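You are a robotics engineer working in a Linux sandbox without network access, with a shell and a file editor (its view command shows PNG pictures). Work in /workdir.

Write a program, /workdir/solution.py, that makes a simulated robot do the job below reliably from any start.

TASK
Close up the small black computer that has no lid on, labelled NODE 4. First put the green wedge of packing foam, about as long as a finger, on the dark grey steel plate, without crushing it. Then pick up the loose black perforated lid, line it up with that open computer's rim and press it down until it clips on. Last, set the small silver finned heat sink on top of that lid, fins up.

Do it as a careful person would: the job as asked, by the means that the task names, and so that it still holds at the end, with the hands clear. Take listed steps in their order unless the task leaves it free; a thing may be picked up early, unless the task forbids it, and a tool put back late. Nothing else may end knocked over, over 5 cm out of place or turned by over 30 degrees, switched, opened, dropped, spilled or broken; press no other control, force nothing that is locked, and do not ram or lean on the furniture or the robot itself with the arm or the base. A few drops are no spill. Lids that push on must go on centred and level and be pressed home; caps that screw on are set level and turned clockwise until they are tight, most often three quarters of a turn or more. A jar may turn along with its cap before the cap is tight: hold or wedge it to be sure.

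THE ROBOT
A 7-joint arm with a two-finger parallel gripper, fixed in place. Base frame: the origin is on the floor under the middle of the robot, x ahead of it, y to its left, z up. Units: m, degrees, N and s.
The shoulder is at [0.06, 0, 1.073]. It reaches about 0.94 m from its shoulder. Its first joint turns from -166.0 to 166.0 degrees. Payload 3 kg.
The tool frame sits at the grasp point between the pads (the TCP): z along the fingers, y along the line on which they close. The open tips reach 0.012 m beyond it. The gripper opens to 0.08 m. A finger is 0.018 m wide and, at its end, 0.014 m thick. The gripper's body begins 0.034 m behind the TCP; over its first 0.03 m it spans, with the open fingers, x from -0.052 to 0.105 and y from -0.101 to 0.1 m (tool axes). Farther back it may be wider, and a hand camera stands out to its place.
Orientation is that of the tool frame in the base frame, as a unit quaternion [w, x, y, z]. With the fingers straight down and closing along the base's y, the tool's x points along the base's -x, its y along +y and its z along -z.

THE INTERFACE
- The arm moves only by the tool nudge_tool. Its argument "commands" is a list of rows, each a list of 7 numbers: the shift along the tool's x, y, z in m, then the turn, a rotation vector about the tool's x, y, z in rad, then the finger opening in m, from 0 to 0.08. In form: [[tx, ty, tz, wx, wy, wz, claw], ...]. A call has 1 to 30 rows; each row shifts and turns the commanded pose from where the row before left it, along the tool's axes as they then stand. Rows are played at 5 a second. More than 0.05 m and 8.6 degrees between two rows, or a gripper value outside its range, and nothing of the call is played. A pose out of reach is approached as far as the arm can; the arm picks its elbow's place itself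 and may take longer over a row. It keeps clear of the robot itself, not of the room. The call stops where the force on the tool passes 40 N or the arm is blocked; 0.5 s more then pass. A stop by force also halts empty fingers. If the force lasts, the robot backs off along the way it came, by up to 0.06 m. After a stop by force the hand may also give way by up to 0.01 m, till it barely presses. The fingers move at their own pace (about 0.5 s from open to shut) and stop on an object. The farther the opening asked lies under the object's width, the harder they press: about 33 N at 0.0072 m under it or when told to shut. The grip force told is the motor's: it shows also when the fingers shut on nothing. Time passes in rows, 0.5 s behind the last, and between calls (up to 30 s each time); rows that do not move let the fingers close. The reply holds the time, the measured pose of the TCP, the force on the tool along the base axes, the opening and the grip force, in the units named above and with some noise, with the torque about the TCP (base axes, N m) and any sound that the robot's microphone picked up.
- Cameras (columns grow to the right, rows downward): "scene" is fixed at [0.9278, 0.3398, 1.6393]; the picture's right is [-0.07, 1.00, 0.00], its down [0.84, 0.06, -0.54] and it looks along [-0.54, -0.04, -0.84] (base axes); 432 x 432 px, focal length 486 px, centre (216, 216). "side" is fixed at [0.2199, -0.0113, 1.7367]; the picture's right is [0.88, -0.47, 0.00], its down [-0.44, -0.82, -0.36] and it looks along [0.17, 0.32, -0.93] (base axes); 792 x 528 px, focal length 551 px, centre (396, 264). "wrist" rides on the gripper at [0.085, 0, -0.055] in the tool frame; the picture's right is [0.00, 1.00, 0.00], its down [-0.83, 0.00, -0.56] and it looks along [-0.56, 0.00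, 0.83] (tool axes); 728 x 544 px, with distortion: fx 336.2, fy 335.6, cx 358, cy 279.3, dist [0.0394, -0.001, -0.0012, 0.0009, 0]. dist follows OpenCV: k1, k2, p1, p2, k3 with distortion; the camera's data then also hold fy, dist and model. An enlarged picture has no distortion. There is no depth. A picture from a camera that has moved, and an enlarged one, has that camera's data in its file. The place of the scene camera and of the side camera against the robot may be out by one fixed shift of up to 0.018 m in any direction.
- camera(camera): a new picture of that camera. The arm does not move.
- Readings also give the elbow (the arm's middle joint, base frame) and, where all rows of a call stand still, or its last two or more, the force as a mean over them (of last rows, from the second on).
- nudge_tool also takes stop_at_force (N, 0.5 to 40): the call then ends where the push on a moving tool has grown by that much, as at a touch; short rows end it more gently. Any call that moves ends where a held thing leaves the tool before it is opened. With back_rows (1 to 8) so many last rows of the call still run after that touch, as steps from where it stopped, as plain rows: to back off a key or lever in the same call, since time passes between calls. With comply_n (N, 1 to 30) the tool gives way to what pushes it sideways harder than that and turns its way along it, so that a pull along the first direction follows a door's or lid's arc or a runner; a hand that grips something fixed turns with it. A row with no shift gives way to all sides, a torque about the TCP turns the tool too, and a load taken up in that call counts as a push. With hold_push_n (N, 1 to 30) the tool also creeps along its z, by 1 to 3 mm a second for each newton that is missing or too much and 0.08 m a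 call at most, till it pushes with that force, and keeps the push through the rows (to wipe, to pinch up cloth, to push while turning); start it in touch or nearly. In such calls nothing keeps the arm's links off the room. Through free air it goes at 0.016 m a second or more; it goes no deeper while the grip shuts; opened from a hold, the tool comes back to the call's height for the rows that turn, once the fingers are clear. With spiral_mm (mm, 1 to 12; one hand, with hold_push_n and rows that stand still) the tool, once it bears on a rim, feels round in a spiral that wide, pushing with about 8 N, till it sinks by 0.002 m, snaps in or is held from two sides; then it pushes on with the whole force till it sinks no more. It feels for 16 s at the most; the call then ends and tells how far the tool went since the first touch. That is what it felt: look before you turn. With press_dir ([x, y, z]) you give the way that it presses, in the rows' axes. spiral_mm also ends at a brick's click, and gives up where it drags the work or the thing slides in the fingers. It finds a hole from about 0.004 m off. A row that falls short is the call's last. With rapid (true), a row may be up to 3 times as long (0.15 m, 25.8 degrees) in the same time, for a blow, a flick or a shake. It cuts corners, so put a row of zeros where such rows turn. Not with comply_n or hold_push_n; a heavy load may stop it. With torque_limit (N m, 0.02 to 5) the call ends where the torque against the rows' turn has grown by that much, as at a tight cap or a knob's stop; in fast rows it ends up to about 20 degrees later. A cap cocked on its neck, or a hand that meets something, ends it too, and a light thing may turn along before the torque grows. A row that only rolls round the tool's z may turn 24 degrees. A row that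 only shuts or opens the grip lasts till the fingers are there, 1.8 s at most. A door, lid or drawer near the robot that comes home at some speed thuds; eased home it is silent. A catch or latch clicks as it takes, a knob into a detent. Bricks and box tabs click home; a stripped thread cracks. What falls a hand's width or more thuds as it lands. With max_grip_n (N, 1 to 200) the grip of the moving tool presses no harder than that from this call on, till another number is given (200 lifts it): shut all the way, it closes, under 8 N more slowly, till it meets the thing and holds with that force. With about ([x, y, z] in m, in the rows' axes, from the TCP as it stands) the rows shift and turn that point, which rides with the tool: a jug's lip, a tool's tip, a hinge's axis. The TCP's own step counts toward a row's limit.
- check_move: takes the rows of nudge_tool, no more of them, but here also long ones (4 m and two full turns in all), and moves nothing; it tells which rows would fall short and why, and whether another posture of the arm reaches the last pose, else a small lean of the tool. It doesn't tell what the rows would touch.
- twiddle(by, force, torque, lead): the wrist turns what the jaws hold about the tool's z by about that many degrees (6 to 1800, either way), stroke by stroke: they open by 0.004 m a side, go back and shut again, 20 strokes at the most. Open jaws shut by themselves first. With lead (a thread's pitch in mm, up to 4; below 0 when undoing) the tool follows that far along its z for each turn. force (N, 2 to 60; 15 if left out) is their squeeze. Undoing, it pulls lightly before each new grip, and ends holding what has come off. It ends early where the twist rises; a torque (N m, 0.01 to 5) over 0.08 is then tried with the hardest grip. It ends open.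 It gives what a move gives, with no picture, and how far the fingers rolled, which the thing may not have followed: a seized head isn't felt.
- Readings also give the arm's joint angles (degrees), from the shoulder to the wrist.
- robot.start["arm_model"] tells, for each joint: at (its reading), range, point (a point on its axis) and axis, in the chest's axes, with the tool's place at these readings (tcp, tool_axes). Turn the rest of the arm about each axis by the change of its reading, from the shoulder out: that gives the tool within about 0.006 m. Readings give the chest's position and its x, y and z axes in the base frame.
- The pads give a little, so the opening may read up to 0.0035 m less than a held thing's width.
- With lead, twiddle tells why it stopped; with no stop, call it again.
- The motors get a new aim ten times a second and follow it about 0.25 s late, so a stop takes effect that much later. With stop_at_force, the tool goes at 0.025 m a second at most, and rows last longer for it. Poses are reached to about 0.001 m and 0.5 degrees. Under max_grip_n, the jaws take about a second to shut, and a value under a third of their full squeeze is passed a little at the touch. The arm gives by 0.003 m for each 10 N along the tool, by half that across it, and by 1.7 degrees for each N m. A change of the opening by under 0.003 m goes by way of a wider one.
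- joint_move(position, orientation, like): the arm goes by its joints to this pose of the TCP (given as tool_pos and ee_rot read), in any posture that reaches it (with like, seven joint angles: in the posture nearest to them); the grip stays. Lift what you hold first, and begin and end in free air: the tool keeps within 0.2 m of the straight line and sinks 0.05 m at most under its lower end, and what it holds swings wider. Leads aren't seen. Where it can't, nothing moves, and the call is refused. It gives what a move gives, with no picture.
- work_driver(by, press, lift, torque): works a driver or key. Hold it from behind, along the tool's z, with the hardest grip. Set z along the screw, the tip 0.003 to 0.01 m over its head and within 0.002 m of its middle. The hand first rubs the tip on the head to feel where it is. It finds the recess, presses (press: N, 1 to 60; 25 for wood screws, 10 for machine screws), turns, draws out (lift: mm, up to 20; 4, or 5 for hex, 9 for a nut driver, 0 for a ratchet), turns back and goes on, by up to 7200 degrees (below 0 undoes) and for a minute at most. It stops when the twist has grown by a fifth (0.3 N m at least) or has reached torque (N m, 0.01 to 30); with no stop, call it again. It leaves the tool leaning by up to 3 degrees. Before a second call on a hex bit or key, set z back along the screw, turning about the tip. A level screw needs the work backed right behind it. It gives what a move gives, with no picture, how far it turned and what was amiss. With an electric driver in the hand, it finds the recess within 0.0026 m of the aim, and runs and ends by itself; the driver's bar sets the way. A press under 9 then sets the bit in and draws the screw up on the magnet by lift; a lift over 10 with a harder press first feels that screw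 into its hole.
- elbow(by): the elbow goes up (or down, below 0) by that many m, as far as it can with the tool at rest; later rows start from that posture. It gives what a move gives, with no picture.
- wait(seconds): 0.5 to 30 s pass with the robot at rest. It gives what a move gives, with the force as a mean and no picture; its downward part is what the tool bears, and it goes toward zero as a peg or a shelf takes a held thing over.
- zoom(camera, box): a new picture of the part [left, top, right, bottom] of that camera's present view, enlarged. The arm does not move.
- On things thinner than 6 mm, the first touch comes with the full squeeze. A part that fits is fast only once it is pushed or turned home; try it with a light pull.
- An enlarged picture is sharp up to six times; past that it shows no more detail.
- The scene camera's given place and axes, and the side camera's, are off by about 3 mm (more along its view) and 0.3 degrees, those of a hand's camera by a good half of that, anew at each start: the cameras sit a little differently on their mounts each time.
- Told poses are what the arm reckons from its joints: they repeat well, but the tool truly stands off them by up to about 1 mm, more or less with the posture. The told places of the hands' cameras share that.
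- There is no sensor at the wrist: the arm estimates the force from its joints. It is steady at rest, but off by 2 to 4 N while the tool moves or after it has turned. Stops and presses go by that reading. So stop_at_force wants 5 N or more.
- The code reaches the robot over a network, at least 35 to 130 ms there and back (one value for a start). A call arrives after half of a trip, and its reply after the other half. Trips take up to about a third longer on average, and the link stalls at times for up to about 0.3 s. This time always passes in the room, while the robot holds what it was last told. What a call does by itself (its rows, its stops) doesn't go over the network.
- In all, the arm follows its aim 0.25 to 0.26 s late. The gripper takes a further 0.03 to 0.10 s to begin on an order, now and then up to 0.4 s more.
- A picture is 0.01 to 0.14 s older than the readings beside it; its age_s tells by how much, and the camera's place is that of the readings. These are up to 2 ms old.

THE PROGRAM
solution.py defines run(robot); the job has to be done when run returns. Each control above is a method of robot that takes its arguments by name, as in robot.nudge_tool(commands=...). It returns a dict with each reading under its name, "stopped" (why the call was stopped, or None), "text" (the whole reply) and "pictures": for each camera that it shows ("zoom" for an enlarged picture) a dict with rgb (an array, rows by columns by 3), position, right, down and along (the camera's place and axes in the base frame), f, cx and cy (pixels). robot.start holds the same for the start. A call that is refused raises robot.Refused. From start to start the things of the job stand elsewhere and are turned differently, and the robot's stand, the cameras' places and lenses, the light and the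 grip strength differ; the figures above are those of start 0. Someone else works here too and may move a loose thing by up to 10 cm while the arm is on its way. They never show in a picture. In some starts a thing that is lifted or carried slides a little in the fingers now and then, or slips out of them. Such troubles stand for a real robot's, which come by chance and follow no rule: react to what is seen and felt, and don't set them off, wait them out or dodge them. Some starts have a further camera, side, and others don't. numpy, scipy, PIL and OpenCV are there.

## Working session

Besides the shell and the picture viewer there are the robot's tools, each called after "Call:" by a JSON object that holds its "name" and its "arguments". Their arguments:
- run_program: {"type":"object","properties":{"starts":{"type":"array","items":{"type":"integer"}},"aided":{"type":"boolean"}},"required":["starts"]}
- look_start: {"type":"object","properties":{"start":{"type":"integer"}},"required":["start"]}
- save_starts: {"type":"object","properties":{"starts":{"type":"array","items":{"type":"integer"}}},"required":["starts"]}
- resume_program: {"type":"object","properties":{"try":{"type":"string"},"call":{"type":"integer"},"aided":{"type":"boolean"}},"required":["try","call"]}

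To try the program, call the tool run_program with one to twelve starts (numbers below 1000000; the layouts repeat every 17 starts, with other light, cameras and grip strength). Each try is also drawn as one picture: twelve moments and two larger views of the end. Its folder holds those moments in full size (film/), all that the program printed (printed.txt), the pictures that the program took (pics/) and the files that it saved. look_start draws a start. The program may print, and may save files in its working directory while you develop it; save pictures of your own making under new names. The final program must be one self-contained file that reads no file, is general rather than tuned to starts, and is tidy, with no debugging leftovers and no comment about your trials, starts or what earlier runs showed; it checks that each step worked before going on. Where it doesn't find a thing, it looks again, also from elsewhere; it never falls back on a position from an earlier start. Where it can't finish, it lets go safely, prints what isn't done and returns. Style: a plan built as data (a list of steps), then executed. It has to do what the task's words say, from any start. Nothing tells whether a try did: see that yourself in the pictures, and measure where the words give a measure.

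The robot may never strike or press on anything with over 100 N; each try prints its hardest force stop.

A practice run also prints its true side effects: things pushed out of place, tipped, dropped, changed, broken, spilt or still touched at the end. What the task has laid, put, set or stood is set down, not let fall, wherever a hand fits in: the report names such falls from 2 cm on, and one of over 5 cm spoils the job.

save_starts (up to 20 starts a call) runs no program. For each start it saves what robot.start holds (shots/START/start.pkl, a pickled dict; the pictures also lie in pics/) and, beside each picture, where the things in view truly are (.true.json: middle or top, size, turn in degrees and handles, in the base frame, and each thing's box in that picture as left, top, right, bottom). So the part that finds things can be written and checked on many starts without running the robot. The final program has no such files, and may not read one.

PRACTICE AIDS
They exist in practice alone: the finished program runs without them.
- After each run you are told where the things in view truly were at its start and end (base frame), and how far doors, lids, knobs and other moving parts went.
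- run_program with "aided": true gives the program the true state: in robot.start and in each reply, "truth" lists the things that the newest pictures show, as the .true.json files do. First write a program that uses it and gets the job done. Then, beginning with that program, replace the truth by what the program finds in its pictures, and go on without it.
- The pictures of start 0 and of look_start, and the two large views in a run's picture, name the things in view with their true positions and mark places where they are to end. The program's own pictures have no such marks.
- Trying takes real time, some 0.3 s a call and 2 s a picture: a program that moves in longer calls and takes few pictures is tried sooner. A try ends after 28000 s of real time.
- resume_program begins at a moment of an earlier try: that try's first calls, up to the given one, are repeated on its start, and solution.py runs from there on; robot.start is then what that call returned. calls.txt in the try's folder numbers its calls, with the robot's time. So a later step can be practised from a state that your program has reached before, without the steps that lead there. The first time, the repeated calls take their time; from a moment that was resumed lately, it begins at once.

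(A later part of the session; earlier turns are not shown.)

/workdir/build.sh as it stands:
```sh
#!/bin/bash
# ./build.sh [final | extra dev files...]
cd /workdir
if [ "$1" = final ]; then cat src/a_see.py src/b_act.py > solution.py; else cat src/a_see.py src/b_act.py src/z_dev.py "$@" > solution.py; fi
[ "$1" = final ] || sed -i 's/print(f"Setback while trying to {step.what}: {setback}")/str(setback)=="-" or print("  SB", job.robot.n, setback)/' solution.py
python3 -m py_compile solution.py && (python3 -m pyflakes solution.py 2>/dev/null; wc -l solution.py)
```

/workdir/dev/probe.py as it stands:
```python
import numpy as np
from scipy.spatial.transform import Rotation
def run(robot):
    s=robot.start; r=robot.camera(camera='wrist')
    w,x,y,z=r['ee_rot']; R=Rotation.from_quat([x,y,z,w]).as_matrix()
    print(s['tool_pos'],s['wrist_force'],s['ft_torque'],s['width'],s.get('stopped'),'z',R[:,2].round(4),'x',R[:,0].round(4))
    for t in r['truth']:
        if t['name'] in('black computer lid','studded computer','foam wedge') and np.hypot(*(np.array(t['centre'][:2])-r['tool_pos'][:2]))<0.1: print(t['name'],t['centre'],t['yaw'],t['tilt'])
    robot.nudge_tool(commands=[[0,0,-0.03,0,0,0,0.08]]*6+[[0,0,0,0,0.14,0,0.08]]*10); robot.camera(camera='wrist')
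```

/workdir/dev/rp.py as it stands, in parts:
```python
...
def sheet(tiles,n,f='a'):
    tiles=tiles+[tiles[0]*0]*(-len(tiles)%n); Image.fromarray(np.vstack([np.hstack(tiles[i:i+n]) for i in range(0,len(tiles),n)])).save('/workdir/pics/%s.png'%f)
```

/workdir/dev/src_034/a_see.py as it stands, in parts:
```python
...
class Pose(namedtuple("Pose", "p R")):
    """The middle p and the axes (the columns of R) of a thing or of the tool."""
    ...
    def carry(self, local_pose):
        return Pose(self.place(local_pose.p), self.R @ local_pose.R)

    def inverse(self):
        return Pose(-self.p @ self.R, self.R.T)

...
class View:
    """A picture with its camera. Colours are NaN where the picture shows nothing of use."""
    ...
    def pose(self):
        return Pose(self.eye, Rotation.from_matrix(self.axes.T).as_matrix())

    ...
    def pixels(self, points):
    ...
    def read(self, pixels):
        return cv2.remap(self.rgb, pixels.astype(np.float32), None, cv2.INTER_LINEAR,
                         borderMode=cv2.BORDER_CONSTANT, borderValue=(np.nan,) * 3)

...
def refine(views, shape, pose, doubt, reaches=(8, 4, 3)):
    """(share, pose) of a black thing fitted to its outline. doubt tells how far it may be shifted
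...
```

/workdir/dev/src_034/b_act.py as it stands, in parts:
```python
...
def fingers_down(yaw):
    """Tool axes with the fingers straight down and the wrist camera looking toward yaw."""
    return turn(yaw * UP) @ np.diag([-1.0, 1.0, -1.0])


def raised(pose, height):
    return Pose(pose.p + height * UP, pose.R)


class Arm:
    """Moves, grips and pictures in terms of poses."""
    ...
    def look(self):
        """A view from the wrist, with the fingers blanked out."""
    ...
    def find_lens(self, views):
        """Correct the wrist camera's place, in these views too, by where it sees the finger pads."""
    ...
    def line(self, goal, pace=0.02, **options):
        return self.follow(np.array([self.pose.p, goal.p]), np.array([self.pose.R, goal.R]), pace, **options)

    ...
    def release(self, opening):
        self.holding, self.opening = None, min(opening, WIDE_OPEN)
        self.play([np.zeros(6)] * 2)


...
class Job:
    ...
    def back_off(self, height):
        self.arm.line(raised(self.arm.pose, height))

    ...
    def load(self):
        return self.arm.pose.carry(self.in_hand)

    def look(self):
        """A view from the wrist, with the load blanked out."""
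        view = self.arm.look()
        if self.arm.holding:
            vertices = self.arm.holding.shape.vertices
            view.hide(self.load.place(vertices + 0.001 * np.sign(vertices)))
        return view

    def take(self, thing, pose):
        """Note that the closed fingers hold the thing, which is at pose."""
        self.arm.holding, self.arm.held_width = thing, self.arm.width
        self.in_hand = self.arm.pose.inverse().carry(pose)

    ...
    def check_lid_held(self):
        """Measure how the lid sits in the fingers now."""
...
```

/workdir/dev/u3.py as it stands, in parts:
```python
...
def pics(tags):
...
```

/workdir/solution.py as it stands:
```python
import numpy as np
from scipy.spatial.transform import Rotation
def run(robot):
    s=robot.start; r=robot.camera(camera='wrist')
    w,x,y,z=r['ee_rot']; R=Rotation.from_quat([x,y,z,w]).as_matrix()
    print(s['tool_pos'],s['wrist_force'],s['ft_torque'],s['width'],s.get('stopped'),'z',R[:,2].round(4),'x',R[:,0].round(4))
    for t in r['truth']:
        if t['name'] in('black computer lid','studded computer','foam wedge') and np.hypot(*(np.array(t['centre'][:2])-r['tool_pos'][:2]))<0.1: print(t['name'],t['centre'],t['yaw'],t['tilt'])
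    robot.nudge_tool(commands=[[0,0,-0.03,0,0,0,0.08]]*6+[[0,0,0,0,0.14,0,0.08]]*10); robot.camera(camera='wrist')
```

View /workdir/pics/a.png

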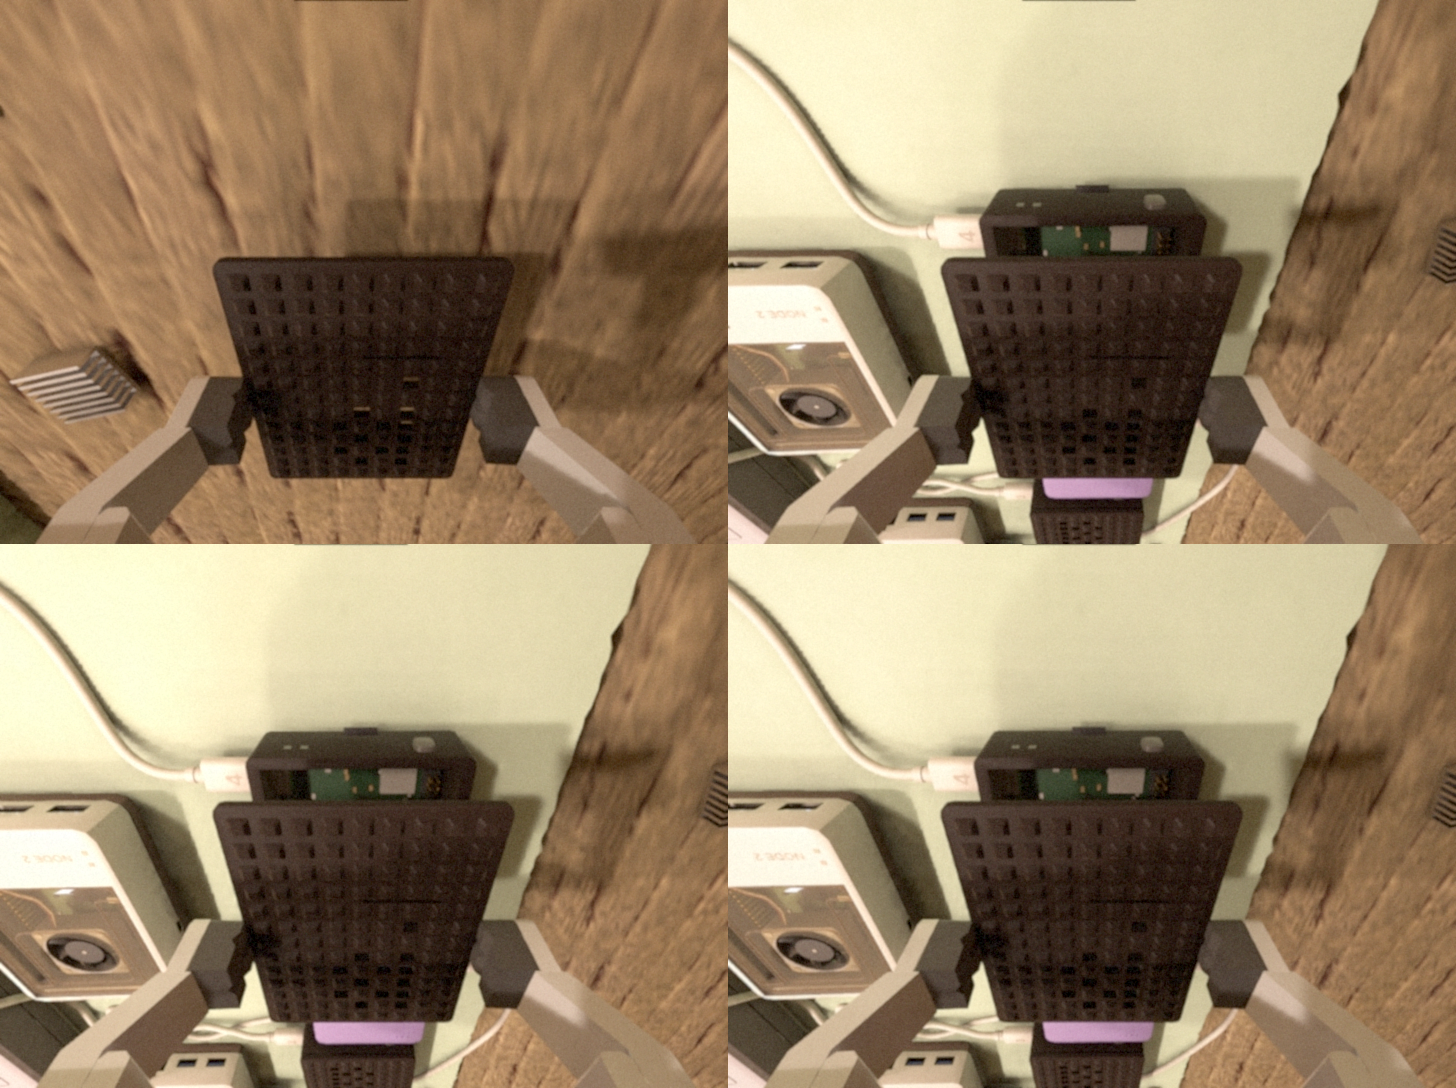

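Call:
{"name": "resume_program", "arguments": {"try": "034_start103", "call": 52, "aided": true}}

```text
start 103: the program crashed; ended at 74 s after 1 calls; force stops 0; side effects: pc4/cap is still touched; picture: runs/036_start103/film.png
truly, at the start (base frame, m): foam wedge middle [0.696, 0.34, 0.835], turned -91.0 degrees; steel plate middle [0.384, 0.023, 0.782], turned -176.0 degrees; studded computer middle [0.71, 0.333, 0.817], turned 87.0 degrees; heat sink middle [0.543, 0.328, 0.785], turned 106.0 degrees; black computer lid middle [0.43, 0.3, 0.782], turned -90.0 degrees; node 4 power button middle [0.689, 0.286, 0.82], slid to -0.0 (shut 0.0, open 0.001); torn card scrap middle [0.758, 0.096, 0.783], its own corners [[0.752, 0.134, 0.783], [0.721, 0.09, 0.791], [0.769, 0.061, 0.786], [0.798, 0.104, 0.784]], 100% lying open; router power plug middle [0.672, 0.41, 0.813], turned -92.0 degrees; adapter lead plug middle [0.751, 0.296, 0.813], turned 87.0 degrees
truly, at the end (base frame, m): foam wedge middle [0.389, 0.018, 0.794], turned 151.0 degrees; steel plate middle [0.384, 0.023, 0.782], turned -177.0 degrees; studded computer middle [0.711, 0.333, 0.817], turned 87.0 degrees; heat sink middle [0.543, 0.328, 0.785], turned 106.0 degrees; black computer lid middle [0.711, 0.333, 0.832], turned -93.0 degrees; memory card middle [0.709, 0.291, 0.809], turned 177.0 degrees; node 4 power button middle [0.689, 0.286, 0.82], slid to -0.0 (shut 0.0, open 0.001); adapter lead plug middle [0.751, 0.296, 0.813], turned 87.0 degrees; router power plug middle [0.672, 0.41, 0.813], turned -92.0 degrees; mini router middle [0.711, 0.427, 0.817], turned -92.0 degrees; adapter lead plug middle [0.789, 0.386, 0.813], turned -92.0 degrees;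 clear computer lid middle [0.831, 0.363, 0.828], turned -92.0 degrees; fan-cooled computer middle [0.83, 0.353, 0.817], turned -92.0 degrees; node 2 cooling fan middle [0.832, 0.371, 0.823], turned to -0.0 degrees (shut 0.0, open 360.0); foam board middle [0.801, 0.434, 0.792], turned -90.0 degrees; adapter lead plug middle [0.762, 0.479, 0.813], turned 88.0 degrees
truly, parts that move: node 4 power button slides from 0 (shut) to 1 (open) mm: -0 at the start, -0 to -0 on the way, -0 at the end; node 3 power button slides from 0 (shut) to 1 (open) mm: -0 at the start, -0 to -0 on the way, -0 at the end; node 2 cooling fan turns from 0 (shut) to 360 (open) degrees: -0 at the start, -0 to -0 on the way, -0 at the end
Traceback (most recent call last):
  File "solution.py", line 5, in run
    w,x,y,z=r['ee_rot']; R=Rotation.from_quat([x,y,z,w]).as_matrix()
            ~^^^^^^^^^^
KeyError: 'ee_rot'
```

```bash
cd /workdir && sed -i "s/r\['ee_rot'\]/s['ee_rot']/; s/r\['tool_pos'\]/s['tool_pos']/" dev/probe.py && sed -i "s/    for t in r\['truth'\]:/    print(s['text'][-900:])\n    for t in r['truth']:/" dev/probe.py && cp dev/probe.py solution.py
```

```text
(no output)
```

Call:
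{"name": "resume_program", "arguments": {"try": "034_start103", "call": 53, "aided": true}}

```text
start 103: the program ran to its end; ended at 79 s after 3 calls; force stops 0; side effects: none; picture: runs/037_start103/film.png
truly, at the start (base frame, m): foam wedge middle [0.696, 0.34, 0.835], turned -91.0 degrees; steel plate middle [0.384, 0.023, 0.782], turned -176.0 degrees; studded computer middle [0.71, 0.333, 0.817], turned 87.0 degrees; heat sink middle [0.543, 0.328, 0.785], turned 106.0 degrees; black computer lid middle [0.43, 0.3, 0.782], turned -90.0 degrees; node 4 power button middle [0.689, 0.286, 0.82], slid to -0.0 (shut 0.0, open 0.001); torn card scrap middle [0.758, 0.096, 0.783], its own corners [[0.752, 0.134, 0.783], [0.721, 0.09, 0.791], [0.769, 0.061, 0.786], [0.798, 0.104, 0.784]], 100% lying open; router power plug middle [0.672, 0.41, 0.813], turned -92.0 degrees; adapter lead plug middle [0.751, 0.296, 0.813], turned 87.0 degrees
truly, at the end (base frame, m): foam wedge middle [0.389, 0.018, 0.794], turned 151.0 degrees; steel plate middle [0.384, 0.023, 0.782], turned -177.0 degrees; studded computer middle [0.712, 0.334, 0.817], turned 87.0 degrees; heat sink middle [0.543, 0.328, 0.785], turned 106.0 degrees; black computer lid middle [0.712, 0.334, 0.83], turned -93.0 degrees; router reset button middle [0.718, 0.397, 0.819], slid to -0.0 (shut 0.0, open 0.001); adapter lead plug middle [0.753, 0.297, 0.813], turned 87.0 degrees; memory card middle [0.71, 0.292, 0.809], turned 177.0 degrees; router power plug middle [0.672, 0.41, 0.813], turned -92.0 degrees; mini router middle [0.711, 0.427, 0.817], turned -92.0 degrees; adapter lead plug middle [0.789, 0.387, 0.813], turned -92.0 degrees; clear computer lid middle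 [0.831, 0.363, 0.828], turned -92.0 degrees; node 2 cooling fan middle [0.832, 0.371, 0.823], turned to -0.0 degrees (shut 0.0, open 360.0); fan-cooled computer middle [0.831, 0.353, 0.817], turned -92.0 degrees; node 3 power button middle [0.7, 0.468, 0.82], slid to -0.0 (shut 0.0, open 0.001); adapter lead plug middle [0.762, 0.479, 0.813], turned 88.0 degrees
truly, parts that move: node 4 power button slides from 0 (shut) to 1 (open) mm: -0 at the start, -0 to -0 on the way, -0 at the end; node 2 cooling fan turns from 0 (shut) to 360 (open) degrees: -0 at the start, -0 to -0 on the way, -0 at the end; router reset button slides from 0 (shut) to 1 (open) mm: -0 at the start, -0 to -0 on the way, -0 at the end; node 3 power button slides from 0 (shut) to 1 (open) mm: -0 at the start, -0 to -0 on the way, -0 at the end
[0.7118, 0.3333, 0.8394] [-6.5, -2.9, 23.1] [0.12, 0.16, 0.01] 0.0659 None z [ 0.0014  0.0014 -1.    ] x [-0.0481 -0.9988 -0.0014]
clock: 75.8
tool_pos: [0.7118, 0.3333, 0.8394]
ee_rot: [0.001, -0.69, 0.724, 0.0]
wrist_force: [-6.5, -2.9, 23.1]
mean force: [-5.31, -3.57, 18.08]
ft_torque: [0.12, 0.16, 0.01]
width: 0.0659
gripper_force: 32.5
joint angles: [22.4, 49.0, 6.1, 79.5, -5.8, 51.8, -57.2]
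elbow: [0.327, 0.1199, 1.2189]
joints allow a turn about the tool's z of: [200.0, -170.0]
chest position: [-0.0008, -0.0006, 1.073]
chest axes: [[1.0, 0.0, 0.0007], [0.0, 1.0, 0.0003], [-0.0007, -0.0003, 1.0]]
studded computer [0.712, 0.334, 0.816] 87.0 0
black computer lid [0.712, 0.334, 0.83] -93.0 0
```

```bash
cd /workdir && cat > dev/probe.py <<'E'
import numpy as np
from scipy.spatial.transform import Rotation
def show(tag,r):
    T=[(t['name'][:5],t['centre'],t['yaw'],t['tilt']) for t in r['truth'] if t['name'] in('black computer lid','studded computer') and np.hypot(*(np.array(t['centre'][:2])-r['tool_pos'][:2]))<0.1]
    print(tag,r['tool_pos'],r['wrist_force'],r['ft_torque'],r['width'],r.get('heard'),(r.get('stopped') or '')[:30],T)
def run(robot):
    robot.camera(camera='wrist'); Z=[0,0,0,0,0,0,0.0]
    show('p24',robot.nudge_tool(commands=[Z]*6,hold_push_n=24))
    show('p30',robot.nudge_tool(commands=[Z]*6,hold_push_n=30))
    show('p2',robot.nudge_tool(commands=[Z]*6,hold_push_n=2))
    for i in range(4): show('up',robot.nudge_tool(commands=[[0,0,-0.0015,0,0,0,0]]))
    robot.nudge_tool(commands=[[0,0,0.005,0,0,0,0]]+[[0,0,0,0,0,0,0.08]]*3+[[0,0,-0.03,0,0,0,0.08]]*6+[[0,0,0,0.14,0,0,0.08]]*10); robot.camera(camera='wrist')
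E
cp dev/probe.py solution.py
```

```text
(no output)
```

Call:
{"name": "resume_program", "arguments": {"try": "034_start103", "call": 53, "aided": true}}

```text
start 103: the program ran to its end; ended at 89 s after 10 calls; force stops 0; side effects: none; picture: runs/038_start103/film.png
truly, at the start (base frame, m): foam wedge middle [0.696, 0.34, 0.835], turned -91.0 degrees; steel plate middle [0.384, 0.023, 0.782], turned -176.0 degrees; studded computer middle [0.71, 0.333, 0.817], turned 87.0 degrees; heat sink middle [0.543, 0.328, 0.785], turned 106.0 degrees; black computer lid middle [0.43, 0.3, 0.782], turned -90.0 degrees; node 4 power button middle [0.689, 0.286, 0.82], slid to -0.0 (shut 0.0, open 0.001); torn card scrap middle [0.758, 0.096, 0.783], its own corners [[0.752, 0.134, 0.783], [0.721, 0.09, 0.791], [0.769, 0.061, 0.786], [0.798, 0.104, 0.784]], 100% lying open; router power plug middle [0.672, 0.41, 0.813], turned -92.0 degrees; adapter lead plug middle [0.751, 0.296, 0.813], turned 87.0 degrees
truly, at the end (base frame, m): foam wedge middle [0.389, 0.018, 0.794], turned 151.0 degrees; steel plate middle [0.384, 0.023, 0.782], turned -177.0 degrees; studded computer middle [0.711, 0.333, 0.817], turned 88.0 degrees; heat sink middle [0.543, 0.328, 0.785], turned 106.0 degrees; black computer lid middle [0.711, 0.333, 0.832], turned -93.0 degrees; adapter lead plug middle [0.752, 0.296, 0.813], turned 88.0 degrees; mini router middle [0.712, 0.427, 0.817], turned -92.0 degrees; router power plug middle [0.673, 0.41, 0.813], turned -92.0 degrees; clear computer lid middle [0.831, 0.363, 0.828], turned -92.0 degrees; adapter lead plug middle [0.789, 0.387, 0.813], turned -92.0 degrees; node 2 cooling fan middle [0.832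, 0.371, 0.823], turned to -0.0 degrees (shut 0.0, open 360.0); fan-cooled computer middle [0.831, 0.353, 0.817], turned -92.0 degrees; adapter lead plug middle [0.762, 0.48, 0.813], turned 88.0 degrees; black computer lid middle [0.721, 0.515, 0.831], turned 88.0 degrees; foam board middle [0.802, 0.435, 0.792], turned -90.0 degrees; studded computer middle [0.721, 0.515, 0.817], turned 88.0 degrees
truly, parts that move: node 4 power button slides from 0 (shut) to 1 (open) mm: -0 at the start, -0 to -0 on the way, -0 at the end; node 2 cooling fan turns from 0 (shut) to 360 (open) degrees: -0 at the start, -0 to -0 on the way, -0 at the end; power strip switch turns from -11 (shut) to 11 (open) degrees: -11 at the start, -11 to -11 on the way, -11 at the end
p24 [0.7123, 0.3335, 0.8394] [-3.7, -0.5, 23.5] [0.15, 0.21, -0.02] 0.0659 None  [('studd', [0.713, 0.334, 0.816], 87.0, 0), ('black', [0.713, 0.334, 0.83], -93.0, 0)]
p30 [0.713, 0.3338, 0.8393] [-6.2, -1.6, 30.3] [0.06, 0.31, -0.01] 0.0659 None  [('studd', [0.714, 0.334, 0.816], 87.0, 0), ('black', [0.714, 0.334, 0.83], -93.0, 0)]
p2 [0.7108, 0.3323, 0.8398] [0.1, 2.0, 2.7] [0.05, 0.0, -0.06] 0.0659 None  [('studd', [0.711, 0.333, 0.817], 87.0, 0), ('black', [0.711, 0.333, 0.831], -93.0, 0)]
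up [0.7102, 0.3321, 0.8398] [1.8, -0.2, 0.7] [0.1, 0.25, -0.12] 0.0659 None  [('studd', [0.711, 0.333, 0.817], 88.0, 0), ('black', [0.711, 0.333, 0.831], -93.0, 0)]
up [0.7101, 0.3321, 0.8399] [1.0, -0.2, 0.5] [0.11, 0.3, -0.16] 0.0659 None  [('studd', [0.711, 0.333, 0.817], 88.0, 0), ('black', [0.711, 0.333, 0.831], -93.0, 0)]
up [0.7097, 0.332, 0.8417] [0.9, -1.4, -1.2] [0.2, 0.17, -0.04] 0.0659 None  [('studd', [0.711, 0.333, 0.817], 88.0, 0), ('black', [0.71, 0.332, 0.833], -93.0, 0)]
up [0.7095, 0.3322, 0.8435] [0.4, -1.7, -0.7] [0.08, 0.08, -0.08] 0.0659 None  [('studd', [0.711, 0.333, 0.817], 88.0, 0), ('black', [0.71, 0.332, 0.834], -93.0, 0)]
```

```bash
cd /workdir && python3 - <<'E'
s=open('dev/probe.py').read()
head=s[:s.index('def run')]
open('dev/probe_head.py','w').write(head+'''
def away(robot):
    robot.nudge_tool(commands=[[0,0,0,0,0,0,0.08]]*3+[[0,0,-0.04,0,0,0,0.08]]*5+[[0,-0.02,0,0,0,0,0.08]]*6+[[0,0,0,0,0.145,0,0.08]]*14); robot.camera(camera='wrist')
Z=[0,0,0,0,0,0,0.0]
''')
E
cat dev/probe_head.py > solution.py; cat >> solution.py <<'E'
def run(robot):
    robot.camera(camera='wrist'); s=robot.start; print(s['tool_pos'],s['wrist_force'],s.get('stopped'),s.get('heard'))
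    show('z',robot.nudge_tool(commands=[Z]*2))
    for i in range(14):
        r=robot.nudge_tool(commands=[[0,0,0.0008,0,0,0,0],Z]); show('d',r)
        if r['wrist_force'][2]>26: break
    show('p2',robot.nudge_tool(commands=[Z]*6,hold_push_n=2))
    away(robot)
E
```

```text
(no output)
```

Call:
{"name": "resume_program", "arguments": {"try": "034_start103", "call": 52, "aided": true}}

```text
start 103: the program ran to its end; ended at 94 s after 19 calls; force stops 0; side effects: none; picture: runs/039_start103/film.png
truly, at the start (base frame, m): foam wedge middle [0.696, 0.34, 0.835], turned -91.0 degrees; steel plate middle [0.384, 0.023, 0.782], turned -176.0 degrees; studded computer middle [0.71, 0.333, 0.817], turned 87.0 degrees; heat sink middle [0.543, 0.328, 0.785], turned 106.0 degrees; black computer lid middle [0.43, 0.3, 0.782], turned -90.0 degrees; node 4 power button middle [0.689, 0.286, 0.82], slid to -0.0 (shut 0.0, open 0.001); torn card scrap middle [0.758, 0.096, 0.783], its own corners [[0.752, 0.134, 0.783], [0.721, 0.09, 0.791], [0.769, 0.061, 0.786], [0.798, 0.104, 0.784]], 100% lying open; router power plug middle [0.672, 0.41, 0.813], turned -92.0 degrees; adapter lead plug middle [0.751, 0.296, 0.813], turned 87.0 degrees
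truly, at the end (base frame, m): foam wedge middle [0.389, 0.018, 0.794], turned 151.0 degrees; steel plate middle [0.384, 0.023, 0.782], turned -177.0 degrees; studded computer middle [0.711, 0.332, 0.817], turned 87.0 degrees; heat sink middle [0.543, 0.328, 0.785], turned 106.0 degrees; black computer lid middle [0.711, 0.332, 0.83], turned -93.0 degrees; clear computer lid middle [0.831, 0.363, 0.828], turned -92.0 degrees; node 2 cooling fan middle [0.832, 0.371, 0.823], turned to -0.0 degrees (shut 0.0, open 360.0); adapter lead plug middle [0.752, 0.296, 0.813], turned 87.0 degrees; fan-cooled computer middle [0.831, 0.353, 0.817], turned -92.0 degrees; adapter lead plug middle [0.789, 0.387, 0.813], turned -92.0 degrees; router reset button middle [0.718, 0.397, 0.819], slid to -0.0 (shut 0.0, open 0.001); node 4 power button middle [0.69, 0.286, 0.82], slid to -0.0 (shut 0.0, open 0.001); memory card middle [0.709, 0.29, 0.809], turned 177.0 degrees; mini router middle [0.711, 0.427, 0.817], turned -92.0 degrees; power strip switch middle [0.919, 0.279, 0.836], turned to -11.0 degrees (shut -11.0, open 11.0); router power plug middle [0.673, 0.41, 0.813], turned -92.0 degrees
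truly, parts that move: node 4 power button slides from 0 (shut) to 1 (open) mm: -0 at the start, -0 to -0 on the way, -0 at the end; node 2 cooling fan turns from 0 (shut) to 360 (open) degrees: -0 at the start, -0 to -0 on the way, -0 at the end; router reset button slides from 0 (shut) to 1 (open) mm: -0 at the start, -0 to -0 on the way, -0 at the end; power strip switch turns from -11 (shut) to 11 (open) degrees: -11 at the start, -11 to -11 on the way, -11 at the end
, -93.0, 0)]
d [0.7104, 0.3323, 0.8409] [-1.0, -1.6, 1.8] [0.33, -0.23, 0.03] 0.0659 None  [('studd', [0.711, 0.333, 0.817], 87.0, 0), ('black', [0.711, 0.333, 0.832], -93.0, 0)]
d [0.7105, 0.3324, 0.8408] [-1.2, -1.5, 3.3] [0.34, -0.18, 0.03] 0.0659 None  [('studd', [0.711, 0.333, 0.817], 87.0, 0), ('black', [0.711, 0.333, 0.832], -93.0, 0)]
d [0.7105, 0.3324, 0.8408] [-1.0, -0.9, 3.2] [0.31, -0.16, 0.02] 0.0659 None  [('studd', [0.711, 0.333, 0.817], 87.0, 0), ('black', [0.711, 0.333, 0.832], -93.0, 0)]
d [0.7107, 0.3325, 0.8408] [-2.0, -1.3, 4.6] [0.28, -0.12, 0.04] 0.0659 None  [('studd', [0.711, 0.333, 0.817], 87.0, 0), ('black', [0.711, 0.333, 0.832], -93.0, 0)]
d [0.7109, 0.3326, 0.8407] [-2.7, -1.1, 6.6] [0.22, -0.12, 0.08] 0.0659 None  [('studd', [0.711, 0.333, 0.817], 87.0, 0), ('black', [0.711, 0.333, 0.832], -93.0, 0)]
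d [0.7107, 0.3325, 0.8407] [0.3, 1.3, 8.1] [0.08, -0.04, 0.1] 0.0659 None  [('studd', [0.711, 0.333, 0.817], 87.0, 0), ('black', [0.711, 0.333, 0.832], -93.0, 0)]
d [0.7106, 0.3324, 0.8407] [0.1, 0.9, 8.1] [0.06, 0.0, 0.06] 0.0659 None  [('studd', [0.711, 0.333, 0.817], 87.0, 0), ('black', [0.711, 0.333, 0.832], -93.0, 0)]
d [0.7112, 0.3326, 0.8406] [-1.8, -1.5, 11.3] [0.09, 0.13, 0.01] 0.0659 None  [('studd', [0.711, 0.333, 0.817], 87.0, 0), ('black', [0.712, 0.333, 0.832], -93.0, 0)]
d [0.7111, 0.3326, 0.8405] [0.7, -1.1, 12.0] [0.16, 0.24, 0.04] 0.0659 None  [('studd', [0.711, 0.333, 0.817], 87.0, 0), ('black', [0.712, 0.333, 0.831], -93.0, 0)]
d [0.7109, 0.3325, 0.8393] [-4.0, -0.5, 12.3] [0.24, 0.09, -0.04] 0.0659 None  [('studd', [0.711, 0.333, 0.817], 87.0, 0), ('black', [0.711, 0.333, 0.831], -93.0, 0)]
d [0.711, 0.3325, 0.8393] [-2.4, -0.8, 13.2] [0.32, 0.05, -0.11] 0.0659 None  [('studd', [0.712, 0.333, 0.817], 87.0, 0), ('black', [0.712, 0.333, 0.831], -93.0, 0)]
d [0.7111, 0.3325, 0.8393] [-2.0, -1.2, 13.0] [0.35, 0.08, -0.11] 0.0659 None  [('studd', [0.712, 0.333, 0.817], 87.0, 0), ('black', [0.712, 0.333, 0.831], -93.0, 0)]
d [0.7112, 0.3326, 0.8393] [-2.8, -0.8, 14.0] [0.18, 0.14, -0.07] 0.0659 None  [('studd', [0.712, 0.333, 0.817], 87.0, 0), ('black', [0.712, 0.333, 0.831], -93.0, 0)]
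d [0.7114, 0.3326, 0.8393] [-3.4, -1.2, 14.8] [0.13, 0.11, -0.04] 0.0659 None  [('studd', [0.712, 0.333, 0.817], 87.0, 0), ('black', [0.712, 0.333, 0.83], -93.0, 0)]
p2 [0.7101, 0.3321, 0.8399] [-0.3, -1.4, 3.1] [0.44, -0.23, -0.11] 0.0659 None  [('studd', [0.711, 0.332, 0.817], 87.0, 0), ('black', [0.711, 0.333, 0.831], -93.0, 0)]
```

```bash
cd /workdir && cat > dev/tol.py <<'E'
def dev_job(s):
    a=s.arm; a.opening=0.0
    s.take(LID, a.pose.carry(Pose((FINGERTIP - LID.shape.height / 2) * UP, fingers_down(0).T)))
def _meas(s):
    a=s.arm
    a.go(raised(s.seat(),0.024)); s.check_lid_held()
    sh,s.case=refine([s.look()], CASE.shape, s.case, STANDING, (12, 6, 3))
def _off(s): return (s.case.R.T@(s.arm.pose.p-s.seat().p)*1000).round(1)
def _tol(s):
    a=s.arm; _meas(s)
    for o in OFFS:
        seat=s.seat(); seat=Pose(seat.p+s.case.R@np.r_[o,0]/1000,seat.R)
        a.go(raised(seat,0.006),0.0008); a.heard=''
        a.line(raised(seat,-0.004),0.0005,stop_at_force=5)
        print(o,_off(s),a.heard,((_S['L']-_S['C'])[:3]*1000).round())
        if a.heard: break
        s.back_off(0.008)
    a.release(0.08); s.back_off(0.05)
PLAN=[Step('tol',None,[_tol],1)]
E
echo "OFFS=[(0,y) for y in (-4,-3,-2.5,-2,-1.5,4,3,2.5,2,1.5)]+[(x,0) for x in (-4,-3,-2.5,-2,-1.5,4,3,2.5,2,1.5)]+[(0,-1),(0,1),(1,0),(-1,0),(0,0)]" > /tmp/o.py; python3 dev/res.py 035_start103 46 4 dev/tol.py /tmp/o.py
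```

```text
1521 solution.py
```

Call:
{"name": "resume_program", "arguments": {"try": "035_start103", "call": 46, "aided": true}}

```text
start 103: the program ran to its end; ended at 205 s after 88 calls; force stops 1, the hardest at 40 N; side effects: none; picture: runs/040_start103/film.png
truly, at the start (base frame, m): foam wedge middle [0.696, 0.34, 0.835], turned -91.0 degrees; steel plate middle [0.384, 0.023, 0.782], turned -176.0 degrees; studded computer middle [0.71, 0.333, 0.817], turned 87.0 degrees; heat sink middle [0.543, 0.328, 0.785], turned 106.0 degrees; black computer lid middle [0.43, 0.3, 0.782], turned -90.0 degrees; node 4 power button middle [0.689, 0.286, 0.82], slid to -0.0 (shut 0.0, open 0.001); torn card scrap middle [0.758, 0.096, 0.783], its own corners [[0.752, 0.134, 0.783], [0.721, 0.09, 0.791], [0.769, 0.061, 0.786], [0.798, 0.104, 0.784]], 100% lying open; router power plug middle [0.672, 0.41, 0.813], turned -92.0 degrees; adapter lead plug middle [0.751, 0.296, 0.813], turned 87.0 degrees
truly, at the end (base frame, m): foam wedge middle [0.39, 0.018, 0.794], turned 150.0 degrees; steel plate middle [0.384, 0.023, 0.782], turned -176.0 degrees; studded computer middle [0.71, 0.333, 0.817], turned 88.0 degrees; heat sink middle [0.543, 0.328, 0.785], turned 106.0 degrees; black computer lid middle [0.71, 0.333, 0.832], turned -93.0 degrees; router power plug middle [0.672, 0.41, 0.813], turned -92.0 degrees; adapter lead plug middle [0.752, 0.297, 0.813], turned 88.0 degrees; mini router middle [0.711, 0.427, 0.817], turned -92.0 degrees; torn card scrap middle [0.758, 0.096, 0.783], its own corners [[0.752, 0.134, 0.783], [0.721, 0.09, 0.791], [0.769, 0.061, 0.786], [0.798, 0.104, 0.784]], 100% lying open
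truly, parts that move: node 4 power button slides from 0 (shut) to 1 (open) mm: -0 at the start, -0 to -0 on the way, -0 at the end; node 3 power button slides from 0 (shut) to 1 (open) mm: -0 at the start, -0 to -0 on the way, -0 at the end; node 2 cooling fan turns from 0 (shut) to 360 (open) degrees: -0 at the start, -0 to -0 on the way, -0 at the end
(0, -4) [-0.6 -4.   0.3]  [ 4.  0. 14.]
(0, -3) [-0.  -3.2  0.2]  [ 3.  0. 14.]
(0, -2.5) [ 0.1 -2.9  1.8]  [ 3.  0. 15.]
(0, -2) [-0.5 -2.1  1.6]  [ 0.  1. 15.]
(0, -1.5) [-0.3 -1.7  1.9]  [ 0.  0. 15.]
(0, 4) [0.8 3.8 0.4]  [-5.  1. 13.]
(0, 3) [-0.1  3.   2.5]  [-5.  0. 13.]
(0, 2.5) [0.1 2.4 2.8]  [-4.  0. 14.]
(0, 2) [-0.   1.1  2.2]  [-3.  0. 13.]
(0, 1.5) [-0.1  1.9  2.4]  [-4.  0. 13.]
(-4, 0) [-4.4 -0.3  2.6]  [-2. -4. 14.]
(-3, 0) [-2.7  0.4  2.2]  [-2. -2. 14.]
(-2.5, 0) [-2.2 -0.6  3.7]  [-1. -2. 15.]
(-2, 0) [-1.6 -0.5  3.6]  [ 0.  0. 15.]
(-1.5, 0) [-1.1 -0.3  3.4]  [ 1.  0. 15.]
(4, 0) [4.1 0.1 2.3]  [ 1.  6. 14.]
(3, 0) [ 3.2 -0.1  2.2]  [ 0.  5. 14.]
(2.5, 0) [ 3.1 -0.3  2.1]  [ 0.  4. 14.]
(2, 0) [ 2.7 -0.4  2. ]  [ 0.  4. 13.]
(1.5, 0) [1.2 0.6 2.1]  [-1.  3. 13.]
(0, -1) [ 0.1 -0.7  3.5]  [ 0.  1. 15.]
(0, 1) [0.1 0.5 3.6]  [ 1.  0. 15.]
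(1, 0) [1.1 0.2 3.7]  [ 0.  0. 15.]
(-1, 0) [-1.1 -0.1  3.7]  [ 0. -3. 15.]
(0, 0) [ 0.  -0.2  3.6]  [ 0.  0. 15.]
Done: the wedge is on the plate, the lid is clipped on and the heat sink stands on it.
clock 201.9 calls 83 bench 0.7784 lens [-0.6829 -1.0695  1.0156]
```

```bash
cd /workdir && cat dev/probe_head.py > solution.py; cat >> solution.py <<'E'
def run(robot):
    robot.camera(camera='wrist')
    show('open',robot.nudge_tool(commands=[[0,0,-0.0008,0,0,0,0],[0,0,0,0,0,0,0.08],[0,0,0,0,0,0,0.08]]))
    show('up',robot.nudge_tool(commands=[[0,0,-0.015,0,0,0,0.08],[0,0,0,0,0,0,0.08],[0,0,0,0,0,0,0.04]]))
    Y=[0,0,0,0,0,0,0.04]
    show('down',robot.nudge_tool(commands=[[0,0,0.0007,0,0,0,0.04]]*25,stop_at_force=5))
    for f in (5,10,15,24,2): show(f,robot.nudge_tool(commands=[Y]*6,hold_push_n=f))
    show('up',robot.nudge_tool(commands=[[0,0,-0.015,0,0,0,0.04],Y]))
    away(robot)
E
```

```text
(no output)
```

Call:
{"name": "resume_program", "arguments": {"try": "034_start103", "call": 54, "aided": true}}

```text
start 103: the program ran to its end; ended at 98 s after 12 calls; force stops 0; side effects: none; picture: runs/041_start103/film.png
truly, at the start (base frame, m): foam wedge middle [0.696, 0.34, 0.835], turned -91.0 degrees; steel plate middle [0.384, 0.023, 0.782], turned -176.0 degrees; studded computer middle [0.71, 0.333, 0.817], turned 87.0 degrees; heat sink middle [0.543, 0.328, 0.785], turned 106.0 degrees; black computer lid middle [0.43, 0.3, 0.782], turned -90.0 degrees; node 4 power button middle [0.689, 0.286, 0.82], slid to -0.0 (shut 0.0, open 0.001); torn card scrap middle [0.758, 0.096, 0.783], its own corners [[0.752, 0.134, 0.783], [0.721, 0.09, 0.791], [0.769, 0.061, 0.786], [0.798, 0.104, 0.784]], 100% lying open; router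 power plug middle [0.672, 0.41, 0.813], turned -92.0 degrees; adapter lead plug middle [0.751, 0.296, 0.813], turned 87.0 degrees
truly, at the end (base frame, m): foam wedge middle [0.389, 0.018, 0.794], turned 151.0 degrees; steel plate middle [0.384, 0.023, 0.782], turned -177.0 degrees; studded computer middle [0.711, 0.333, 0.817], turned 87.0 degrees; heat sink middle [0.543, 0.328, 0.785], turned 106.0 degrees; black computer lid middle [0.711, 0.332, 0.83], turned -93.0 degrees; clear computer lid middle [0.831, 0.363, 0.828], turned -92.0 degrees; adapter lead plug middle [0.752, 0.296, 0.813], turned 87.0 degrees; node 2 cooling fan middle [0.832, 0.371, 0.823], turned to -0.0 degrees (shut 0.0, open 360.0); fan-cooled computer middle [0.831, 0.353, 0.817], turned -92.0 degrees; adapter lead plug middle [0.789, 0.387, 0.813], turned -92.0 degrees; router reset button middle [0.719, 0.397, 0.819], slid to -0.0 (shut 0.0, open 0.001); node 4 power button middle [0.69, 0.286, 0.82], slid to -0.0 (shut 0.0, open 0.001); memory card middle [0.709, 0.291, 0.809], turned 177.0 degrees; mini router middle [0.712, 0.427, 0.817], turned -92.0 degrees; power strip switch middle [0.919, 0.28, 0.836], turned to -11.0 degrees (shut -11.0, open 11.0); router power plug middle [0.673, 0.41, 0.813], turned -92.0 degrees
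truly, parts that move: node 4 power button slides from 0 (shut) to 1 (open) mm: -0 at the start, -0 to -0 on the way, -0 at the end; node 2 cooling fan turns from 0 (shut) to 360 (open) degrees: -0 at the start, -0 to -0 on the way, -0 at the end; router reset button slides from 0 (shut) to 1 (open) mm: -0 at the start, -0 to -0 on the way, -0 at the end; power strip switch turns from -11 (shut) to 11 (open) degrees: -11 at the start, -11 to -11 on the way, -11 at the end
open [0.7107, 0.3324, 0.8389] [-1.0, 0.1, -0.5] [0.13, -0.02, -0.04] 0.0799 snap  [('studd', [0.711, 0.333, 0.817], 87.0, 0), ('black', [0.711, 0.333, 0.83], -93.0, 0)]
up [0.7101, 0.3323, 0.854] [-0.2, 0.5, -1.1] [0.07, -0.12, 0.04] 0.04 None  [('studd', [0.711, 0.333, 0.817], 87.0, 0), ('black', [0.711, 0.333, 0.83], -93.0, 0)]
down [0.7103, 0.3326, 0.8439] [0.0, -1.6, 2.0] [0.02, 0.2, -0.18] 0.04 None stopped in row 19: the force o [('studd', [0.711, 0.333, 0.817], 87.0, 0), ('black', [0.711, 0.333, 0.83], -93.0, 0)]
5 [0.7105, 0.3326, 0.8438] [-0.8, -2.2, 4.9] [0.07, 0.18, -0.22] 0.04 None  [('studd', [0.711, 0.333, 0.817], 87.0, 0), ('black', [0.712, 0.333, 0.83], -93.0, 0)]
10 [0.7108, 0.3327, 0.8438] [-0.8, -0.5, 10.0] [-0.11, 0.24, -0.14] 0.04 None  [('studd', [0.712, 0.333, 0.817], 87.0, 0), ('black', [0.712, 0.333, 0.83], -93.0, 0)]
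15 [0.711, 0.3327, 0.8438] [-2.8, -2.0, 15.1] [-0.06, 0.25, -0.17] 0.04 None  [('studd', [0.712, 0.333, 0.817], 87.0, 0), ('black', [0.712, 0.333, 0.83], -93.0, 0)]
24 [0.7116, 0.3329, 0.8435] [-6.3, -2.8, 22.7] [-0.1, 0.27, -0.27] 0.04 None  [('studd', [0.713, 0.334, 0.816], 87.0, 0), ('black', [0.713, 0.334, 0.83], -93.0, 0)]
2 [0.7103, 0.3322, 0.8437] [-0.6, 1.5, 2.4] [0.06, 0.15, -0.22] 0.04 None  [('studd', [0.711, 0.333, 0.817], 87.0, 0), ('black', [0.712, 0.333, 0.83], -93.0, 0)]
up [0.71, 0.3326, 0.8575] [-0.2, 0.0, 1.1] [-0.1, 0.1, -0.28] 0.04 None  [('studd', [0.711, 0.333, 0.817], 87.0, 0), ('black', [0.711, 0.332, 0.83], -93.0, 0)]
```

```bash
cd /workdir
cat > /tmp/l.py <<'E'
from rp import *
import re
tiles=[]
runs=sorted(glob.glob('/workdir/runs/0[12]*/pics.json')+glob.glob('/workdir/runs/035*/pics.json'))
seen=set()
def one(d):
    a=Arm.__new__(Arm); a.width=0.0799; a.lens_shift=np.zeros(3)
    F=sorted(glob.glob(d+'/pics/*wrist.png'))[:3]
    v0=View(load(F[0])); 
    return F
import pickle
def tfl(start):
    s=pickle.load(open(f'/workdir/shots/{start}/start.pkl','rb'))
    w,x,y,z=s['ee_rot']; pose=Pose(np.array(s['tool_pos']),Rotation.from_quat([x,y,z,w]).as_matrix())
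    return View(s['pictures']['wrist']).pose.inverse().carry(pose)
for s in (0,1,2,3): 
    t=tfl(s).inverse(); print(t.p*1000,np.degrees(Rotation.from_matrix(t.R).as_rotvec()))
E
cd dev && python3 - < /tmp/l.py; sed -n 1,22p ../runs/035_start106/log.txt | cut -c1-150
```

```text
[ 84.9   -0.39 -54.7 ] [-26.83 -26.62  87.1 ]
[ 85.3    0.04 -54.1 ] [-26.77 -26.8   87.05]
[ 85.1    0.06 -54.8 ] [-26.8  -26.78  87.05]
[ 84.79   0.05 -54.77] [-26.86 -26.71  87.03]
start W=[0.535, 0.591, 0.835, -46.0, 13.0] C=[0.55, 0.596, 0.817, 132.0, 0.0] L=[0.375, 0.375, 0.782, -45.0, 0.0] H=[0.255, 0.701, 0.785, 111.0, 0.0] 
== measure_bench
  #1 2.2 nudge 8  [0.4312, 0.2548, 1.0048] F [-1.8, 3.1, 0.2] w 0.08 0.1 q [42, -12, -7, 142, -2, 49, -8]   
  #2 camera {'camera': 'wrist'}
  #3 4.2 nudge 6  [0.3344, 0.3566, 1.0051] F [-1.2, 2.7, -0.7] w 0.08 0.2 q [49, -12, 4, 142, 1, 50, 8]   
  #4 camera {'camera': 'wrist'}
!! Setback('the wrist camera does not make out the finger pads')
== recover
  #5 5.4 nudge 2  [0.3344, 0.3566, 1.0051] F [-1.3, 2.7, -0.8] w 0.08 0.1 q [49, -12, 4, 142, 1, 50, 8]   
== measure_bench
  #6 7.3 nudge 6  [0.431, 0.2549, 1.0045] F [-1.5, 3.2, -0.2] w 0.08 0.0 q [40, -12, -6, 142, -1, 49, -8]   
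  #7 camera {'camera': 'wrist'}
  #8 9.2 nudge 6  [0.3341, 0.3567, 1.0047] F [-0.7, 1.4, -0.7] w 0.08 0.1 q [47, -12, 5, 142, 1, 49, 8]   
  #9 camera {'camera': 'wrist'}
surface_height -> [0.7810, 0.9056] t1.3
== measure_case
  #10 camera {'camera': 'scene'}
spot open computer -> [[0.7706, Pose([0.5391 0.5981 0.816 ] yaw -46.7 tilt 0.0)], [0.3905, Pose([0.3918 0.767  0.816 ] yaw -51.0 tilt 0.0)], [0.0000, 
  #11 15.0 nudge 14  [0.5401, 0.5972, 0.9315] F [-4.4, 5.0, 0.4] w 0.08 0.1 q [46, 50, 9, 64, -7, 67, -79]   
  #12 camera {'camera': 'wrist'}
search open computer -> [0.7659, Pose([0.5481 0.5963 0.815 ] yaw -47.0 tilt 0.0)] t0.2
  #13 16.4 nudge 2  [0.5485, 0.5962, 0.9246] F [-4.3, 5.4, 0.3] w 0.08 0.1 q [45, 51, 9, 63, -7, 66, -79]   
```

```bash
cd /workdir && cat > /tmp/l.py <<'E'
from rp import *
tiles=[]
D={}
for f in sorted(glob.glob('/workdir/runs/0*/pics.json')):
    d=os.path.dirname(f); P=json.load(open(f))
    if not isinstance(P,list) or not P or 'R' not in P[0] or 'measure_bench' not in P[0].get('tag',[]): continue
    D[int(d.split('start')[-1])]=d
for s,d in sorted(D.items()):
    P=json.load(open(d+'/pics.json')); F=sorted(glob.glob(d+'/pics/*wrist.png'))[1:3]
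    views=[View(load(f)) for f in F]; tool=Pose(np.array(P[0]['p']),np.array(P[0]['R']))
    a=Arm.__new__(Arm); a.width=P[0]['w']; a.lens_shift=np.zeros(3); a.tool_from_lens=views[0].pose.inverse().carry(tool)
    old=fit_edges; R=[]
    def fe(*x):
        r=old(*x); R.append((r,x)); return r
    a.find_lens.__func__.__globals__['fit_edges']=fe
    try: a.find_lens(views)
    except Setback: pass
    a.find_lens.__func__.__globals__['fit_edges']=old
    print(s,a.tool_from_lens.inverse().p*1000,R[0][0][0]*1000,round(R[0][0][1],2))
    if s in (106,103,107):
        v=View(load(F[0])); im=cv2.resize(load(F[0])['rgb'],None,fx=3,fy=3,interpolation=cv2.INTER_CUBIC)
        for q in v.pixels(R[0][1][1](v,R[0][0][0])[0]): cv2.circle(im,tuple(np.round(q*3+1).astype(int)),2,(255,0,0),-1)
        tiles.append(np.hstack([im[1050:1450,380:800],im[1050:1450,1380:1800]]))
sheet(tiles,1)
E
cd dev && python3 - < /tmp/l.py
```

```text
0 [ 84.91  -0.14 -54.61] [ 1.13 -0.37 -2.35] 0.78
1 [ 85.26   0.36 -54.73] [-0.47  1.41  0.53] 0.8
2 [ 85.11   0.21 -54.57] [ 0.25 -0.92 -0.9 ] 0.69
3 [ 84.76   0.34 -54.5 ] [-0.12 -0.57  2.04] 0.81
4 [ 84.82   0.24 -54.58] [ 1.4  -1.75 -3.26] 0.76
5 [ 84.81  -0.1  -54.7 ] [ 1.11  0.01 -1.47] 0.71
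6 [ 84.99   0.24 -54.92] [-0.89  2.99  1.46] 0.92
7 [ 85.26   0.35 -54.62] [ 3.91 -1.66 -1.  ] 0.81
8 [ 85.06  -0.03 -54.55] [-0.47  2.07  2.53] 0.79
9 [ 85.32  -0.05 -54.46] [ 1.58 -1.3  -0.98] 0.82
10 [ 85.05  -0.1  -54.99] [-2.21 -1.    2.54] 0.91
11 [ 85.18  -0.28 -54.47] [-0.71  0.12 -1.23] 0.72
12 [ 85.65   0.05 -54.12] [ 0.65 -0.01  0.73] 0.76
13 [ 85.3   -0.   -54.33] [ 0.4  -0.17 -2.03] 0.82
14 [ 85.29   0.24 -54.6 ] [-0.14 -0.02  0.85] 0.76
15 [ 84.65  -0.02 -54.78] [-0.23 -0.86 -1.88] 0.78
16 [ 85.41   0.28 -54.23] [-0.6  -1.75 -0.3 ] 0.81
103 [ 85.13  -0.24 -54.44] [-0.87 -0.56  1.15] 0.73
106 [ 85.98   0.23 -53.99] [-1.48  0.39  0.8 ] 0.22
107 [ 84.81  -0.03 -54.73] [0.84 1.46 1.62] 0.79
```

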